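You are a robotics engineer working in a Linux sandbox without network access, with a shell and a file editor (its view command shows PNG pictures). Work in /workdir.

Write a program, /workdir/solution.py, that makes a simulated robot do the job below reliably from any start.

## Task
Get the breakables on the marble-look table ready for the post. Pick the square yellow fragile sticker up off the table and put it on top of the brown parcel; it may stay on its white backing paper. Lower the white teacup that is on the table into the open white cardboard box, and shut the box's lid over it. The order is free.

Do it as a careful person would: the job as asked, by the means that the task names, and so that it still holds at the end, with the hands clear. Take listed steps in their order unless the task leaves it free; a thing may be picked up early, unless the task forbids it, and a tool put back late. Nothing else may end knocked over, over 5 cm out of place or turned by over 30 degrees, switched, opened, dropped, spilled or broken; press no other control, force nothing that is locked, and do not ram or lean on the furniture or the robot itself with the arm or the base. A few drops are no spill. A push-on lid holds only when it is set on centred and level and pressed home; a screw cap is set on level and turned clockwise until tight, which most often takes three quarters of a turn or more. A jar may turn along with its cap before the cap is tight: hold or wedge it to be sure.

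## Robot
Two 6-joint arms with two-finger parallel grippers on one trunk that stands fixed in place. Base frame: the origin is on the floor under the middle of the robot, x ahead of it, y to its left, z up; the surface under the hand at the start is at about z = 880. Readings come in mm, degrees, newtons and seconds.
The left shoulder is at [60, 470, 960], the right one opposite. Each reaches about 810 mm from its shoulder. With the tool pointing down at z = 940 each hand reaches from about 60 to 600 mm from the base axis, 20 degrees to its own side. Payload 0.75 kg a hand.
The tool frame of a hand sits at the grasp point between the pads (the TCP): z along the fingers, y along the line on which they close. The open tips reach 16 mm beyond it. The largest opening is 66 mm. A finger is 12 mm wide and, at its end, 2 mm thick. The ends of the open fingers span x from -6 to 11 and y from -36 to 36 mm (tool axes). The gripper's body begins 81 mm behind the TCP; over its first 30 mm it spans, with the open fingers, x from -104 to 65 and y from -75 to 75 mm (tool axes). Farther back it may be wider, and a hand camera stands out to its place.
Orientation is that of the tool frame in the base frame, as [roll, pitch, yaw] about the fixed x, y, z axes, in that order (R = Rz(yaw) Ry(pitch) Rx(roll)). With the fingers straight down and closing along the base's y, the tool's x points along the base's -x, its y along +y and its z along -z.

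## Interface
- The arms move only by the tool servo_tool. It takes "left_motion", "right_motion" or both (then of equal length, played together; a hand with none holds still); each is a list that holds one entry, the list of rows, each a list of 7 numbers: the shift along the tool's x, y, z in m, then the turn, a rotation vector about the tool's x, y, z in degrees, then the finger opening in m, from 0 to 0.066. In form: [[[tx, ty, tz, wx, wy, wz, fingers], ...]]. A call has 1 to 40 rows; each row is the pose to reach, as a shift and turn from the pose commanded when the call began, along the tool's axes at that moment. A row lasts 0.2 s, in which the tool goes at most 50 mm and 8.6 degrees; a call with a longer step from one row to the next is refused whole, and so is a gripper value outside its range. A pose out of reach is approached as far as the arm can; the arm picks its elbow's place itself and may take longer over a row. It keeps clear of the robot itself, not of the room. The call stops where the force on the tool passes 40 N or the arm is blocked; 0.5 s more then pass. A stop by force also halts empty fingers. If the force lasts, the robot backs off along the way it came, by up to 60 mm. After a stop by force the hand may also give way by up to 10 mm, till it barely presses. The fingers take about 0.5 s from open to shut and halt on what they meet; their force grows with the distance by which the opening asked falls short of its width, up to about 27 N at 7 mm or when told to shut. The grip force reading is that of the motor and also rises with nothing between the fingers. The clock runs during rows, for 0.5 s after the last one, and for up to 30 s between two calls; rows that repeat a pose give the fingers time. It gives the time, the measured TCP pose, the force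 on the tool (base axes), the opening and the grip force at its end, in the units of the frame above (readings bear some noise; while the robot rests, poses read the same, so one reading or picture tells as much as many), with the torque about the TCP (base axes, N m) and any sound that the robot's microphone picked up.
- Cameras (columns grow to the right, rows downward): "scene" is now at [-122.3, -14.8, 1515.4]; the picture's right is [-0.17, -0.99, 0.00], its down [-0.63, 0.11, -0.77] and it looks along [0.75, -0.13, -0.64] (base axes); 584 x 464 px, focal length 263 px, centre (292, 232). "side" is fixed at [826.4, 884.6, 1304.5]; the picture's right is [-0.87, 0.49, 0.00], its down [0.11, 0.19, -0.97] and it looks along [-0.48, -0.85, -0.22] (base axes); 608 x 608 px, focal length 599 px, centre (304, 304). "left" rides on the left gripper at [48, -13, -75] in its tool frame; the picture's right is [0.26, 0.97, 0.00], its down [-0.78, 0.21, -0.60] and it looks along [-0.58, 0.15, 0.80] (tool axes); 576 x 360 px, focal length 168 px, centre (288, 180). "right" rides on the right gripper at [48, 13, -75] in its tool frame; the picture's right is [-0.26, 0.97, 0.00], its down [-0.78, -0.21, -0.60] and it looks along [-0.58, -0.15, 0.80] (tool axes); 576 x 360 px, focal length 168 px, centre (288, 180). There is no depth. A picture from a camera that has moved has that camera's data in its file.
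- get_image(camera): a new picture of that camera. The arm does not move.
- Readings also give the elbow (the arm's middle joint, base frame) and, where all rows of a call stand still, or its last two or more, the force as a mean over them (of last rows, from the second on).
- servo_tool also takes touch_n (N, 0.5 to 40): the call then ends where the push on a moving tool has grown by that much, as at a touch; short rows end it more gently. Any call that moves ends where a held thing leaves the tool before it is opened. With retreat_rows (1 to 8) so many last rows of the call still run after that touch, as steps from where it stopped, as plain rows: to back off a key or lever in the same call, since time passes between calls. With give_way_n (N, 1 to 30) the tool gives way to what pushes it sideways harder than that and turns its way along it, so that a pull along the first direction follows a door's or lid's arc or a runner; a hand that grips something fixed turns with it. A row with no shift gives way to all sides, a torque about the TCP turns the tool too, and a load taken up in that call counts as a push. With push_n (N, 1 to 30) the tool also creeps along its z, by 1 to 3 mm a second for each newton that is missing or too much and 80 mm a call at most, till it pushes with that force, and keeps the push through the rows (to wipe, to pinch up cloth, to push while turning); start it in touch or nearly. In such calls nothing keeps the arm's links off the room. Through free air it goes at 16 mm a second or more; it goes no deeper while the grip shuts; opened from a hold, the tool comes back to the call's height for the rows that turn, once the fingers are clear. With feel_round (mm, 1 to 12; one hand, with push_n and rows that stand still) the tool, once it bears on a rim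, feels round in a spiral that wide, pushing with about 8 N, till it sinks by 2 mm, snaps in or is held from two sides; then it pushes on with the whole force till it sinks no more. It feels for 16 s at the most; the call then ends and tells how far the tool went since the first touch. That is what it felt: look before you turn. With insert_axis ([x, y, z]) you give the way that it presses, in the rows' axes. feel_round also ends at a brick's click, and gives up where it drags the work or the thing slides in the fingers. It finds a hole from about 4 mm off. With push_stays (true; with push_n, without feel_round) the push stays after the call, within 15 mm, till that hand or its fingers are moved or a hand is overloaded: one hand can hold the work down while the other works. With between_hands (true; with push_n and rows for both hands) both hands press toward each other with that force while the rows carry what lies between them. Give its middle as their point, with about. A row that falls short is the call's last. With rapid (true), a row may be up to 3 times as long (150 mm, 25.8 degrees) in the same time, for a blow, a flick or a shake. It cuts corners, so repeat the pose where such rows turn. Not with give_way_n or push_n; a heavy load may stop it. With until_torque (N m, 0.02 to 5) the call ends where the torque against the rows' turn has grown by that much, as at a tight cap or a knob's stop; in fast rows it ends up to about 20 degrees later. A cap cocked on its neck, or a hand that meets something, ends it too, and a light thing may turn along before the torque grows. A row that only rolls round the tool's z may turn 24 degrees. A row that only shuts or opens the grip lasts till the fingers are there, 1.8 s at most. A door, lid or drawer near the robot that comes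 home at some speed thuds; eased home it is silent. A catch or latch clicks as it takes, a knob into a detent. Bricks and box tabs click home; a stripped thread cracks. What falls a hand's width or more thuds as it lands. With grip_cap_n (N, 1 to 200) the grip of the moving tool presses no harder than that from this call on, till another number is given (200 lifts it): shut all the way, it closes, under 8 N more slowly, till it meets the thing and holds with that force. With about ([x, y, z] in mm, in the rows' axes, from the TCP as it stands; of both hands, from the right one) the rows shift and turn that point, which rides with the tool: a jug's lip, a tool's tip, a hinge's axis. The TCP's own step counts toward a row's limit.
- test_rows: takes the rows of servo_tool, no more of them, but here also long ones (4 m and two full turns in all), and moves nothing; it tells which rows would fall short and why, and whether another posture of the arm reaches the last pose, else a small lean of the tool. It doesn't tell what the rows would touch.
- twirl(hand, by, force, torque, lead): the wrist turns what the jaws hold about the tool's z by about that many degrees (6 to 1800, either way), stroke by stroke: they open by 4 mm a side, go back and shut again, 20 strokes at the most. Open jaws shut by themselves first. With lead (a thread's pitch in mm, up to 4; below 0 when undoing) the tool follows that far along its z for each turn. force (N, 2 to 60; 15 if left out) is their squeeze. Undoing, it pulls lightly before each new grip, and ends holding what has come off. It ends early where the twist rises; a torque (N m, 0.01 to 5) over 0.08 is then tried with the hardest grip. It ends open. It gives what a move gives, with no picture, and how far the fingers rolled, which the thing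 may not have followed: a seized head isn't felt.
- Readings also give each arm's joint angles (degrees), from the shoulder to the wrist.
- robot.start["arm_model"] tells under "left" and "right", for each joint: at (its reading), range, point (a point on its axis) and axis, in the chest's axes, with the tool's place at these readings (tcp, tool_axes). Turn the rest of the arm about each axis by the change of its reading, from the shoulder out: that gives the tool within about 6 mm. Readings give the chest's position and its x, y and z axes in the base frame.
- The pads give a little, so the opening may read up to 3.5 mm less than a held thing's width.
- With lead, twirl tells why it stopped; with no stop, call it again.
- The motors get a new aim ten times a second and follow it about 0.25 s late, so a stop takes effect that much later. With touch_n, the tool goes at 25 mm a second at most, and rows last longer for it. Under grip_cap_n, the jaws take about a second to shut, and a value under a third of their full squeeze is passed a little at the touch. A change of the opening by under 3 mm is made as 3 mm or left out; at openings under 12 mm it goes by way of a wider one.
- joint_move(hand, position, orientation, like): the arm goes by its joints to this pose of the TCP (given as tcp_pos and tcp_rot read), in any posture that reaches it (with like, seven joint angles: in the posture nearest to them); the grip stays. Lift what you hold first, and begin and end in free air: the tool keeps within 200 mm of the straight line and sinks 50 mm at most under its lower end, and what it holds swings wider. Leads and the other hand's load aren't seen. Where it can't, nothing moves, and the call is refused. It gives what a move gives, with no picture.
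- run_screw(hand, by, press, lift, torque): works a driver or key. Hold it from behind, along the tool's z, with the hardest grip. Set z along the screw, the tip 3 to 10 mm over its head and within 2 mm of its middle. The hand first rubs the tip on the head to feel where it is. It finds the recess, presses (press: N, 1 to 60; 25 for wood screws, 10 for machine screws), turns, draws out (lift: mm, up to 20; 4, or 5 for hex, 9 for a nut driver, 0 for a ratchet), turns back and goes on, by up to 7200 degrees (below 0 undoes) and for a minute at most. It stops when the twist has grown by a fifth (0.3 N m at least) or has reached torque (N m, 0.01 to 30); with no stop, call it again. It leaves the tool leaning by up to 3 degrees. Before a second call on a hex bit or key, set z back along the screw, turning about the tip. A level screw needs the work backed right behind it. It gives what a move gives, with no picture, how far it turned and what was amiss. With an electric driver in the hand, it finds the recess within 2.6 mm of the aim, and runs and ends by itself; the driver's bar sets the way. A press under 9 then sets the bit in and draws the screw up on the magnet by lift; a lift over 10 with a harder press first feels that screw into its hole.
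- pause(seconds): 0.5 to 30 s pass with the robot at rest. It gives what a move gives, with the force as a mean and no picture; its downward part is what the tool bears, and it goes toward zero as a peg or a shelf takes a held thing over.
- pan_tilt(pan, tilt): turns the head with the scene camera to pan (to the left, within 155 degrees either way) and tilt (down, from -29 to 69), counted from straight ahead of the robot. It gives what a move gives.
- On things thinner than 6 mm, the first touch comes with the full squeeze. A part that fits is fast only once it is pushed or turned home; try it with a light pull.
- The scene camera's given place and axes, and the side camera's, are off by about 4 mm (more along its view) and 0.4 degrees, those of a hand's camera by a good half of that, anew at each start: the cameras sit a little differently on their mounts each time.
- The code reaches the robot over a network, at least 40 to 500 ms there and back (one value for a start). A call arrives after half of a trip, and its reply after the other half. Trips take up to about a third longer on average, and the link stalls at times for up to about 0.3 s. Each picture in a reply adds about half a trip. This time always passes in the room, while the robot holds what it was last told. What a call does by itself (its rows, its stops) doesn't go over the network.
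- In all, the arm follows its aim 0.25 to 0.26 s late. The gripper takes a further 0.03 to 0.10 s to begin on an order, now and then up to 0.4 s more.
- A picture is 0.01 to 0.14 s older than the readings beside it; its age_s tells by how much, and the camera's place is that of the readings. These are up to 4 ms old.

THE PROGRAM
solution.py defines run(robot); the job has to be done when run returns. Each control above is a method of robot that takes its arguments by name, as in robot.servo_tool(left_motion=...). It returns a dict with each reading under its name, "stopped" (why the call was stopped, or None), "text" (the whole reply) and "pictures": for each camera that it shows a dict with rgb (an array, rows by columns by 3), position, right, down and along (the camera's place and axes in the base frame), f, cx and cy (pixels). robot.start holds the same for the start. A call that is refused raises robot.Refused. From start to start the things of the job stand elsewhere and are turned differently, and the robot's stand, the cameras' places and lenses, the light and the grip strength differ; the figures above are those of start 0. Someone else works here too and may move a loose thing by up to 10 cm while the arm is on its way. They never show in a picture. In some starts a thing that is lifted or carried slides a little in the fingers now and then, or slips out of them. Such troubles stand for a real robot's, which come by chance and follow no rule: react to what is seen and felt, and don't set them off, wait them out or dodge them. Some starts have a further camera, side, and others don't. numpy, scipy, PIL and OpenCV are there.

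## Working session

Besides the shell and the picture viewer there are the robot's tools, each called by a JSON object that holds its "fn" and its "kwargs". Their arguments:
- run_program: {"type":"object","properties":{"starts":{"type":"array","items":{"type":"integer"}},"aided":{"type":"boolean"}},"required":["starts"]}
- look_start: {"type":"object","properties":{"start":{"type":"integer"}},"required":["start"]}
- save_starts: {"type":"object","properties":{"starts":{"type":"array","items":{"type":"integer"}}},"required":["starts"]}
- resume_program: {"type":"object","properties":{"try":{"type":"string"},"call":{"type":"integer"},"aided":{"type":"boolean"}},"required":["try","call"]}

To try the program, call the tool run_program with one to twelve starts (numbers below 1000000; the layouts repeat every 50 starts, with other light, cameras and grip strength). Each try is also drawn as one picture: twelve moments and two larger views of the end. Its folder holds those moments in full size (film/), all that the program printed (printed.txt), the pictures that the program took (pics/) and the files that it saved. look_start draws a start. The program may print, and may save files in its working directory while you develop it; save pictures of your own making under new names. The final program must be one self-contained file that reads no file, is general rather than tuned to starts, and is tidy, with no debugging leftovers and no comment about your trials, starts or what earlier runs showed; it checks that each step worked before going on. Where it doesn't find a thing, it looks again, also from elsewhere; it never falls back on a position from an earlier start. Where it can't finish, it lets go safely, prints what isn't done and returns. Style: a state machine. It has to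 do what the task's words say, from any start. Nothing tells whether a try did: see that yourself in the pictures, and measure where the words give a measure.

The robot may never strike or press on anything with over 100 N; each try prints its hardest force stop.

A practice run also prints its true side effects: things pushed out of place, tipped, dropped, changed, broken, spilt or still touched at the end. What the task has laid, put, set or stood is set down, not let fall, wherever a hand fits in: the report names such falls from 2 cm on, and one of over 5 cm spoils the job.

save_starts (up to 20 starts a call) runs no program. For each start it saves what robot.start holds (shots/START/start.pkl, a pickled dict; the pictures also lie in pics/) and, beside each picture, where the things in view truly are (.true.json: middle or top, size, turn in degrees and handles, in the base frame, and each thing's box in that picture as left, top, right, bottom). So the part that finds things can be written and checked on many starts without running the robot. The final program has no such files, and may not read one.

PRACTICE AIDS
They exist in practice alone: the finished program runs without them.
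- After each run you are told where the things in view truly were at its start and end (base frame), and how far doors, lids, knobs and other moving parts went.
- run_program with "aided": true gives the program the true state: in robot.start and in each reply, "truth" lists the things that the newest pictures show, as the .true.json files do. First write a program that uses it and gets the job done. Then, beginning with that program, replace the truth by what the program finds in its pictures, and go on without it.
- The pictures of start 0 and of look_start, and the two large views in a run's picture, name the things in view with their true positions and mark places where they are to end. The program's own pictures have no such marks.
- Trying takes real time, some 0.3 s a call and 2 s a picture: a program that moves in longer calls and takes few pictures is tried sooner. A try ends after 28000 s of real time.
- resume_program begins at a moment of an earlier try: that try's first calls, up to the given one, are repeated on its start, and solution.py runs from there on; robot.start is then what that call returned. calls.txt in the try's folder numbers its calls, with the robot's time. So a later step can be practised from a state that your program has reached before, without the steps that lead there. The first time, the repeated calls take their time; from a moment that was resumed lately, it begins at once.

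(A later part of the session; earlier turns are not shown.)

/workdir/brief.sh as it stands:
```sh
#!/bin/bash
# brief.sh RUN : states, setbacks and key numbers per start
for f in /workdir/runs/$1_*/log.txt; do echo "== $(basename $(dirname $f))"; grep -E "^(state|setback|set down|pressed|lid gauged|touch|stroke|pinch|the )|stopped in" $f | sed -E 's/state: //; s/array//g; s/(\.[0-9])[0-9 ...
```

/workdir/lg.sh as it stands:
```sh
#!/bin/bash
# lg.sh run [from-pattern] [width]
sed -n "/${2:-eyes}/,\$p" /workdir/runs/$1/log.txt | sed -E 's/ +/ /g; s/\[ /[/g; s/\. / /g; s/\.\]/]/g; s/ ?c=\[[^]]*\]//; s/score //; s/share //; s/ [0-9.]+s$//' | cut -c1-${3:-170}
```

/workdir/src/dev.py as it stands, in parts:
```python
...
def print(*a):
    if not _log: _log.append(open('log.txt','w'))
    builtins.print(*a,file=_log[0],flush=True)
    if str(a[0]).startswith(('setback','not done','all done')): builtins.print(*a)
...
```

{"fn": "run_program", "kwargs": {"starts": [9,11,24,3,12,38], "aided": true}}

```text
start 9: the program ran to its end; ended at 248 s after 119 calls; force stops 0; side effects: none; picture: runs/022_start9/film.png
truly, at the start (base frame, mm): fragile sticker middle [500.0, -30.0, 883.0], its own corners [[548.0, 21.0, 884.0], [450.0, 16.0, 895.0], [452.0, -81.0, 884.0], [551.0, -77.0, 893.0]], 100% lying open; small parcel middle [424.0, 135.0, 927.0], turned -125.0 degrees; teacup middle [282.0, -360.0, 911.0], turned 69.0 degrees; white mailer box top [504.0, -232.0, 882.0], turned -26.0 degrees; white mailer box lid middle [540.0, -157.0, 1033.0], turned to 105.0 degrees (shut 0.0, open 115.0); mailer box middle [504.0, -232.0, 917.0], turned -26.0 degrees; white backing paper middle [500.0, -30.0, 883.0], its own corners [[550.0, 23.0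, 885.0], [448.0, 18.0, 895.0], [450.0, -83.0, 885.0], [553.0, -79.0, 894.0]], 100% lying open
truly, at the end (base frame, mm): fragile sticker middle [419.0, 143.0, 977.0], its own corners [[408.0, 212.0, 979.0], [355.0, 133.0, 992.0], [430.0, 73.0, 979.0], [487.0, 154.0, 987.0]], 100% lying open; small parcel middle [423.0, 135.0, 927.0], turned -125.0 degrees; white mailer box lid middle [500.0, -243.0, 953.0], turned to -0.0 degrees (shut 0.0, open 115.0); white backing paper middle [419.0, 143.0, 977.0], its own corners [[408.0, 215.0, 980.0], [353.0, 133.0, 994.0], [431.0, 70.0, 979.0], [490.0, 154.0, 988.0]], 100% lying open
truly, parts that move: white mailer box lid turns from 0 (shut) to 115 (open) degrees: 105 at the start, -0 to 105 on the way, -0 at the end
all done

start 11: the program ran to its end; ended at 236 s after 133 calls; force stops 0; side effects: none; picture: runs/022_start11/film.png
truly, at the start (base frame, mm): fragile sticker middle [500.0, 20.0, 883.0], its own corners [[548.0, 71.0, 884.0], [450.0, 66.0, 895.0], [452.0, -31.0, 884.0], [551.0, -27.0, 893.0]], 100% lying open; small parcel middle [303.0, 19.0, 927.0], turned 92.0 degrees; teacup middle [303.0, -369.0, 911.0], turned -144.0 degrees; white mailer box top [609.0, -332.0, 882.0], turned -64.0 degrees; white mailer box lid middle [683.0, -295.0, 1033.0], turned to 105.0 degrees (shut 0.0, open 115.0)
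truly, at the end (base frame, mm): fragile sticker middle [307.0, 26.0, 983.0], its own corners [[358.0, -21.0, 988.0], [349.0, 74.0, 991.0], [256.0, 75.0, 980.0], [261.0, -21.0, 1005.0]], 100% lying open; small parcel middle [302.0, 16.0, 927.0], turned 92.0 degrees; white mailer box lid middle [597.0, -338.0, 953.0], turned to -0.0 degrees (shut 0.0, open 115.0)
truly, parts that move: white mailer box lid turns from 0 (shut) to 115 (open) degrees: 105 at the start, -0 to 105 on the way, -0 at the end
all done

start 24: the program ran to its end; ended at 259 s after 137 calls; force stops 9, the hardest at 40 N; side effects: none; picture: runs/022_start24/film.png
truly, at the start (base frame, mm): fragile sticker middle [500.0, 220.0, 883.0], its own corners [[548.0, 271.0, 884.0], [450.0, 266.0, 895.0], [452.0, 169.0, 884.0], [551.0, 173.0, 893.0]], 100% lying open; small parcel middle [324.0, 371.0, 927.0], turned 18.0 degrees; teacup middle [346.0, -175.0, 911.0], turned 87.0 degrees; white mailer box lid middle [366.0, 36.0, 1033.0], turned to 105.0 degrees (shut 0.0, open 115.0); mailer box middle [449.0, 39.0, 917.0], turned 92.0 degrees; white backing paper middle [500.0, 220.0, 883.0], its own corners [[550.0, 273.0, 885.0], [448.0, 268.0, 895.0], [450.0, 167.0, 885.0], [553.0, 171.0, 894.0]], 100% lying open
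truly, at the end (base frame, mm): fragile sticker middle [328.0, 376.0, 977.0], its own corners [[364.0, 436.0, 979.0], [273.0, 408.0, 995.0], [292.0, 316.0, 979.0], [387.0, 341.0, 987.0]], 100% lying open; small parcel middle [329.0, 368.0, 927.0], turned 18.0 degrees; teacup middle [341.0, -176.0, 911.0], turned 95.0 degrees; white mailer box lid middle [366.0, 41.0, 1033.0], turned to 103.9 degrees (shut 0.0, open 115.0); white backing paper middle [328.0, 376.0, 977.0], its own corners [[365.0, 439.0, 979.0], [272.0, 409.0, 998.0], [290.0, 313.0, 979.0], [389.0, 340.0, 988.0]], 100% lying open
truly, parts that move: white mailer box lid turns from 0 (shut) to 115 (open) degrees: 105 at the start, 102.7 to 105 on the way, 103.9 at the end
setback: the cup met something on its way down
setback: the right arm met something on its way
setback: the right arm met something on its way
setback: the cup met something on its way down
setback: the right arm met something on its way
setback: the right arm met something on its way
setback: the right arm met something on its way
not done: the cup in the box, the lid shut

start 3: the program ran to its end; ended at 253 s after 130 calls; force stops 0; side effects: none; picture: runs/022_start3/film.png
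truly, at the start (base frame, mm): fragile sticker middle [550.0, 170.0, 883.0], its own corners [[598.0, 221.0, 884.0], [500.0, 216.0, 895.0], [502.0, 118.0, 884.0], [601.0, 123.0, 893.0]], 100% lying open; small parcel middle [390.0, 202.0, 927.0], turned 96.0 degrees; teacup middle [339.0, -209.0, 911.0], turned 74.0 degrees; white mailer box top [517.0, -284.0, 882.0], turned -70.0 degrees; white mailer box lid middle [595.0, -255.0, 1033.0], turned to 105.0 degrees (shut 0.0, open 115.0); mailer box middle [517.0, -284.0, 917.0], turned -70.0 degrees
truly, at the end (base frame, mm): fragile sticker middle [398.0, 211.0, 980.0], its own corners [[459.0, 176.0, 978.0], [428.0, 265.0, 993.0], [337.0, 247.0, 983.0], [365.0, 153.0, 1000.0]], 100% lying open; small parcel middle [390.0, 201.0, 927.0], turned 96.0 degrees; white mailer box lid middle [505.0, -290.0, 953.0], turned to -0.0 degrees (shut 0.0, open 115.0); white backing paper middle [398.0, 211.0, 980.0], its own corners [[461.0, 174.0, 979.0], [429.0, 267.0, 995.0], [335.0, 249.0, 983.0], [364.0, 151.0, 1001.0]], 100% lying open; mailer box middle [518.0, -285.0, 917.0], turned -69.0 degrees
truly, parts that move: white mailer box lid turns from 0 (shut) to 115 (open) degrees: 105 at the start, -0 to 105 on the way, -0 at the end
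all done

start 12: the program ran to its end; ended at 239 s after 125 calls; force stops 4, the hardest at 40 N; side effects: none; picture: runs/022_start12/film.png
truly, at the start (base frame, mm): fragile sticker middle [500.0, 120.0, 883.0], its own corners [[548.0, 171.0, 884.0], [450.0, 166.0, 895.0], [452.0, 69.0, 884.0], [551.0, 73.0, 893.0]], 100% lying open; small parcel middle [392.0, 313.0, 927.0], turned -110.0 degrees; teacup middle [273.0, -261.0, 911.0], turned 75.0 degrees; white mailer box lid middle [443.0, -88.0, 1033.0], turned to 105.0 degrees (shut 0.0, open 115.0)
truly, at the end (base frame, mm): fragile sticker middle [374.0, 332.0, 977.0], its own corners [[348.0, 398.0, 979.0], [312.0, 308.0, 988.0], [400.0, 267.0, 979.0], [438.0, 359.0, 987.0]], 100% lying open; small parcel middle [394.0, 314.0, 927.0], turned -110.0 degrees; white mailer box lid middle [528.0, -36.0, 953.0], turned to -0.0 degrees (shut 0.0, open 115.0); white backing paper middle [374.0, 332.0, 977.0], its own corners [[347.0, 400.0, 980.0], [309.0, 307.0, 989.0], [401.0, 264.0, 979.0], [440.0, 360.0, 988.0]], 100% lying open
truly, parts that move: white mailer box lid turns from 0 (shut) to 115 (open) degrees: 105 at the start, -0 to 108.6 on the way, -0 at the end
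setback: the right hand met something on its way
setback: the right arm met something on its way
setback: the right arm met something on its way
all done

start 38: the program ran to its end; ended at 315 s after 134 calls; force stops 0; side effects: none; picture: runs/022_start38/film.png
truly, at the start (base frame, mm): fragile sticker middle [500.0, 120.0, 883.0], its own corners [[548.0, 171.0, 884.0], [450.0, 166.0, 895.0], [452.0, 69.0, 884.0], [551.0, 73.0, 893.0]], 100% lying open; small parcel middle [288.0, 170.0, 927.0], turned -177.0 degrees; teacup middle [274.0, -122.0, 911.0], turned 43.0 degrees; white mailer box top [597.0, -186.0, 882.0], turned -47.0 degrees; white mailer box lid middle [657.0, -129.0, 1033.0], turned to 105.0 degrees (shut 0.0, open 115.0); mailer box middle [597.0, -186.0, 917.0], turned -47.0 degrees
truly, at the end (base frame, mm): fragile sticker middle [280.0, 164.0, 977.0], its own corners [[334.0, 210.0, 981.0], [236.0, 211.0, 991.0], [227.0, 119.0, 979.0], [325.0, 112.0, 985.0]], 100% lying open; small parcel middle [290.0, 167.0, 927.0], turned -177.0 degrees; white mailer box lid middle [593.0, -194.0, 953.0], turned to -0.0 degrees (shut 0.0, open 115.0); white backing paper middle [280.0, 164.0, 977.0], its own corners [[336.0, 212.0, 982.0], [235.0, 213.0, 993.0], [225.0, 117.0, 979.0], [327.0, 110.0, 986.0]], 100% lying open
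truly, parts that move: white mailer box lid turns from 0 (shut) to 115 (open) degrees: 105 at the start, 0 to 105.1 on the way, -0 at the end
all done
```

```bash
cd /workdir && ./brief.sh 022; ./lg.sh 022_start24 "state: lower_cup" 260 | head -42
```

```text
== 022_start11
survey;choose;find_box;find_handle;take_cup;find_handle;take_cup;lower_cup;set down at 3.2;check_cup;push_lid;stroke right 1 [-64 65 0.] [ 0.7 -0.7 -0.3] 105.0 70;check_lid;lid gauged 72.0;push_lid;stroke right 0 [ 0 118 0.] [ 0.5 0.3 -0.8] 72.0 0;pressed at 1.3;check_lid;lid gauged 0.0;survey;choose;find_parcel;find_sticker;pinch left 0, 0, -90, 45, 0 'left', [ 0., 0., -40.], [-0.6, 0.2, -0.8];slide_sticker;touch 2.9;find_sticker;pinch left 0, 0, -90, 45, 0 None;take_sticker;touch 1.0;lay_sticker;touch 2.1;touch 5.3;check_sticker;choose;
== 022_start12
survey;choose;find_box;find_handle;take_cup;lower_cup;STOP right hand: the force on the tool passed its limit at 40 N the re;setback: the right hand met something on its way;recover;STOP right hand: the force on the tool passed its limit at 40 N the re;lower_cup;STOP right hand: the force on the tool passed its limit at 40 N the re;setback: the right arm met something on its way;recover;lower_cup;lower_cup;set down at 3.2;check_cup;STOP right hand: the force on the tool passed its limit at 40 N the re;setback: the right arm met something on its way;recover;survey;choose;find_box;check_cup;push_lid;stroke right 0 [ 0 118 0.] [ 0.5 0.3 -0.8] 105.0 0;pressed at 8.2;check_lid;lid gauged 0.0;survey;choose;find_parcel;find_sticker;pinch left 0, 30, 90, 45, 0 None;take_sticker;touch 1.2;lay_sticker;touch 3.0;touch 3.7;check_sticker;choose;
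== 022_start24
survey;choose;find_box;find_handle;take_cup;lower_cup;set down at 95.7;setback: the cup met something on its way down;recover;lower_cup;STOP right hand: the force on the tool passed its limit at 40 N the re;setback: the right arm met something on its way;recover;STOP right hand: the force on the tool passed its limit at 40 N the re;lower_cup;STOP right hand: the force on the tool passed its limit at 40 N the re;setback: the right arm met something on its way;recover;STOP right hand: the force on the tool passed its limit at 40 N the re;STOP right hand: the force on the tool passed its limit at 40 N the re;lower_cup;lower_cup;STOP right hand: the force on the tool passed its limit at 40 N the re;set down at 96.8;setback: the cup met something on its way down;recover;lower_cup;STOP right hand: the force on the tool passed its limit at 40 N the re;setback: the right arm met something on its way;recover;lower_cup;STOP right hand: the force on the tool passed its limit at 40 N the re;setback: the right arm met something on its way;recover;put_back;STOP right hand: the force on the tool passed its limit at 40 N the re;setback: the right arm met something on its way;recover;put_back;set down at 14.4;survey;choose;find_parcel;find_sticker;pinch left 0, 0, -90, 45, 0 'left', [100., 100., 0.], [-0.1, 0.1, -1 ];slide_sticker;touch 3.4;find_sticker;pinch left 0, 0, -90, 45, 0 None;take_sticker;touch 1.4;lay_sticker;touch 2.8;touch 3.6;check_sticker;choose;
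== 022_start3
survey;choose;find_box;find_handle;take_cup;lower_cup;set down at 3.8;check_cup;push_lid;stroke right -1 [-64 118 0.] [ 0.7 -0.7 -0.3] 105.0 45;check_lid;lid gauged 48.0;push_lid;stroke right 0 [ 0 118 0.] [ 0.2 0.1 -1 ] 48.0 0;pressed at 0.1;check_lid;lid gauged 0.0;survey;choose;find_parcel;find_sticker;pinch left 0, -15, -90, 45, 0 'left', [ 0., 125., 0.], [-0.3, 0.5, -0.;slide_sticker;touch 2.4;find_sticker;pinch left 0, 0, -90, 45, 0 None;take_sticker;touch 1.9;lay_sticker;touch 1.4;touch 5.6;check_sticker;choose;
== 022_start38
survey;choose;find_box;find_handle;take_cup;lower_cup;set down at -0.0;check_cup;push_lid;stroke right -1 [-64 90 0.] [ 0.9 -0.2 -0.3] 105.0 70;check_lid;lid gauged 72.0;push_lid;stroke right 1 [-64 118 0.] [ 0.5 0.1 -0.8] 72.0 45;check_lid;lid gauged 39.0;push_lid;stroke right 0 [ 0 118 0.] [ 0.6 0 -0.8] 39.0 0;pressed at 0.9;check_lid;lid gauged 0.0;survey;choose;find_parcel;find_sticker;pinch left 0, -30, -90, 45, 0 None;take_sticker;touch 1.4;lay_sticker;touch 2.5;touch 3.4;check_sticker;choose;
== 022_start9
survey;choose;find_box;find_handle;take_cup;lower_cup;set down at 3.4;check_cup;push_lid;stroke right 0 [-45 118 0.] [ 0.8 -0.5 -0.3] 105.0 0;pressed at 3.5;check_lid;lid gauged 0.0;survey;choose;find_parcel;find_sticker;pinch left 0, 15, 90, 45, 0 'right', [-125., -50., 0.], [-0.1, -0.4, -;slide_sticker;touch 4.8;find_sticker;pinch left 0, 0, 90, 45, 0 None;find_sticker;pinch left 0, 15, 90, 45, 0 None;take_sticker;touch 2.7;lay_sticker;touch 2.4;touch 3.8;check_sticker;choose;
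state: lower_cup
 [r t: 53.1] n=36 p=[479.5 5.3 1065.4] q=[47 52 21 6 75 -7] F=[11.8 11.6 3.1] w=2.9 
 sight right box NONE [449 38.9 91.7]
 sight scene parcel [328.7 363 17.1] 0.85 1.00 err [4.7 -8 -0.9] chg 0
 sight scene box [450.3 28.5 91.7] 0.91 0.81 err [1.3 -10.5 -0 ] chg 0
 sight scene tape NONE None
 sight scene sticker [502.1 209.5 136.3] 0.84 1.00 err [2.1 -10.5 -1.1] chg 0
 [r t: 56.5] n=5 p=[476.4 7.2 1032.4] q=[47 54 22 6 76 -6] F=[9.5 6.9 16.7] w=2.9 
 [r t: 57.5] n=1 p=[477.6 7.7 1032.2] q=[47 54 23 6 75 -6] F=[13.2 10.9 20.2] w=2.9 
 [r t: 58.5] n=1 p=[476.3 7.6 1031.6] q=[47 54 23 6 75 -6] F=[-11.6 -15.4 2.6] w=2.9 
 TRUTH y=127 t=19 | c=[449,40,918] y=92 t=0 | lid 104.3
 [r t: 60.4] n=3 p=[477.1 8.5 1031.7] q=[47 54 23 6 75 -6] F=[-16.5 -21.5 6 ] w=2.9 
 [r t: 61.8] n=3 p=[477.8 8.8 1031.5] q=[47 55 22 6 75 -5] F=[-19.8 -25.8 9.2] w=2.9 
set down at 95.77956503117991
 TRUTH y=127 t=19 | c=[449,41,917] y=92 t=0 | lid 103.9
setback: the cup met something on its way down
state: recover
 [r t: 63.3] n=1 p=[477.1 8.3 1031.3] q=[47 55 21 6 76 -5] F=[-14.8 -18.7 -3.4] w=2.9 
 [r t: 65.0] n=4 p=[470.9 0.6 1038.8] q=[47 54 21 6 79 -5] F=[23.8 25.7 6.8] w=2.9 
state: lower_cup
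 [r t: 66.2] n=2 p=[474.6 7.3 1058.8] q=[47 52 22 6 75 -6] F=[23 23.5 7.6] w=2.9 
 [r t: 67.7] n=46 p=[474.6 9.1 1065.5] q=[47 52 22 6 74 -7] F=[6.1 7.2 4.8] w=2.9 ['stops so far: 1, the hardest at 40 N', 'stopped in row 2 (right hand): the force on the tool passed its limit at 40 N (the readings are from after the stop); the commanded pose
setback: the right arm met something on its way
state: recover
 [r t: 68.8] n=1 p=[474 10.1 1058.8] q=[47 51 24 6 73 -7] F=[20.6 23.1 9.6] w=2.9 ['stops so far: 1, the hardest at 40 N']
 [r t: 70.2] n=4 p=[472.4 10.2 1071.2] q=[47 50 25 7 72 -7] F=[-10.8 -10.6 -6.2] w=2.9 ['stops so far: 2, the hardest at 40 N', 'stopped in row 3 (right hand): the force on the tool passed its limit at 40 N (the readings are from after the stop); the commanded
state: lower_cup
 [r t: 71.4] n=1 p=[474.8 6.8 1067.4] q=[47 50 25 7 73 -7] F=[-7.5 -7.9 -3.7] w=2.9 ['stops so far: 2, the hardest at 40 N']
 [r t: 74.4] n=45 p=[523.7 11.5 1152.3] q=[43 47 24 13 55 -16] F=[4.2 3.9 3.5] w=2.4 ['stops so far: 3, the hardest at 40 N', 'stopped in row 9 (right hand): the force on the tool passed its limit at 40 N (the readings are from after the stop); the commanded p
setback: the right arm met something on its way
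state: recover
 [r t: 75.8] n=1 p=[522.8 13.6 1143.4] q=[43 47 26 14 54 -17] F=[0 -0.3 -0.9] w=2.4 ['stops so far: 4, the hardest at 40 N', 'stopped in row 1 (right hand): the force on the tool passed its limit at 40 N (the readings are from after the stop); the commanded po
 [r t: 77.2] n=4 p=[517.7 10.3 1162.3] q=[43 45 27 15 53 -17] F=[-10.7 -10.1 -6.9] w=2.4 ['stops so far: 5, the hardest at 40 N', 'stopped in row 3 (right hand): the force on the tool passed its limit at 40 N (the readings are from after the stop); the command
state: lower_cup
 [r t: 79.3] n=6 p=[472.3 3.4 1062.4] q=[47 50 25 7 74 -7] F=[-19.8 -23.3 -13.7] w=2.4 ['stops so far: 5, the hardest at 40 N']
 [r t: 90.2] n=41 p=[482.4 -107.5 1054.4] q=[37 50 22 11 97 -163] F=[-18.5 -14.5 -10.2] w=2.4 ['stops so far: 5, the hardest at 40 N']
 sight right box [452.4 34.6 92.8] 0.87 0.76 err [3.4 -7.4 1.1] chg [-0.4 0.1 -0.1 0.5 -0.1 -0.9]
 sight right sticker [498.8 213.1 138 ] 0.94 0.73 err [-1.2 -6.9 0.7] chg [0 0 -0 0.1 -0 -0.1]
state: lower_cup
 [r t: 101.2] n=41 p=[472.2 6.4 1057.3] q=[47 51 24 6 74 -6] F=[-11.8 -13.7 -7.4] w=2.4 ['stops so far: 5, the hardest at 40 N']
 sight right box [455.9 39.7 91.2] 0.64 0.30 err [6.9 -2.2 -0.5] chg [0.7 -0.2 0.1 -0.4 -0.8 1.2]
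 sight scene parcel [328.7 363 17 ] 0.85 1.00 err [4.7 -8 -1 ] chg 0
```

```bash
cd /workdir && grep -h "stopped in" runs/022_*/log.txt | sed -E 's/ +/ /g' | cut -c1-400 | head -3; python3 - <<'E'
import re,glob,numpy as np
R=[];S=[]
for f in glob.glob('runs/02[12]_*/log.txt')+glob.glob('runs/01[89]_*/log.txt'):
    for l in open(f):
        m=re.search(r'q=\[(.*?)\] F=\[(.*?)\] w=([\d.]+)',l)
        if m:
            q=np.array(m[1].split(),float);F=np.array(m[2].split(),float); R.append((q[2],np.linalg.norm(F),q[4],float(m[3])))
            if 'passed its limit' in l: S.append((f[5:16],q[2],q[4]))
R=np.array(R)
for a,b in zip([0,15,20,24,28,32,36,42,50,60,80],[15,20,24,28,32,36,42,50,60,80,160]):
    k=(R[:,0]>=a)&(R[:,0]<b)&(R[:,2]>20)
    if k.sum(): print(a,b,k.sum(),np.percentile(R[k,1],[50,90,100]).round())
print(S)
E
ls runs/022_start24/pics | grep png | tr '\n' ' ' | cut -c1-700
```

```text
 [r t: 53.2] n=4 p=[ 558.5 -72.1 1055.2] c=[0. 0. 0.] q=[ 36. 53. 22. 10. 74. -16.] F=[7.1 4.8 8.2] w=4.0 ['stops so far: 1, the hardest at 40 N', 'stopped in row 4 (right hand): the force on the tool passed its limit at 40 N (the readings are from after the stop); the commanded pose is now the me']
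 [r t: 55.5] n=4 p=[ 556.7 -71. 1058. ] c=[0. 0. 0.] q=[ 35. 52. 24. 11. 73. -17.] F=[15. 10.8 8.6] w=4.0 ['stops so far: 2, the hardest at 40 N', 'stopped in row 4 (right hand): the force on the tool passed its limit at 40 N (the readings are from after the stop); the commanded pose is now the me']
 [r t: 57.8] n=42 p=[ 556.1 -72.1 1067.6] c=[0. 0. 0.] q=[ 35. 51. 24. 11. 72. -16.] F=[0.8 0.4 3.1] w=4.0 ['stops so far: 3, the hardest at 40 N', 'stopped in row 3 (right hand): the force on the tool passed its limit at 40 N (the readings are from after the stop); the commanded pose is now the me']
0 15 36 [15. 25. 32.]
15 20 11 [27. 33. 34.]
20 24 80 [24. 35. 41.]
24 28 43 [16. 35. 38.]
28 32 27 [27. 35. 39.]
32 36 39 [28. 34. 36.]
36 42 51 [25. 31. 33.]
42 50 58 [17. 28. 32.]
50 60 63 [19. 24. 28.]
60 80 261 [14. 20. 28.]
80 160 433 [ 9. 18. 38.]
[('022_start12', np.float64(22.0), np.float64(74.0)), ('022_start12', np.float64(24.0), np.float64(73.0)), ('022_start12', np.float64(24.0), np.float64(72.0)), ('022_start12', np.float64(24.0), np.float64(70.0)), ('022_start24', np.float64(22.0), np.float64(74.0)), ('022_start24', np.float64(25.0), np.float64(72.0)), ('022_start24', np.float64(24.0), np.float64(55.0)), ('022_start24', np.float64(26.0), np.float64(54.0)), ('022_start24', np.float64(27.0), np.float64(53.0)), ('022_start24', np.float64(23.0), np.float64(74.0)), ('022_start24', np.float64(24.0), np.float64(72.0)), ('022_start24', np.float64(25.0), np.float64(69.0)), ('022_start24', np.float64(24.0), np.float64(67.0)), ('019_start27', np.float64(82.0), np.float64(44.0)), ('019_start39', np.float64(20.0), np.float64(97.0))]
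000_left.png 000_right.png 000_scene.png 000_side.png 004_scene.png 007_right.png 009_right.png 012_right.png 014_right.png 025_side.png 028_right.png 029_scene.png 033_side.png 037_side.png 055_right.png 059_right.png 060_scene.png 065_side.png 068_side.png 094_side.png 097_side.png 101_scene.png 103_left.png 106_left.png 108_left.png 117_side.png 120_side.png 123_left.png 126_left.png 128_left.png 146_left.png 147_scene.png 148_side.png 162_left.png 
```

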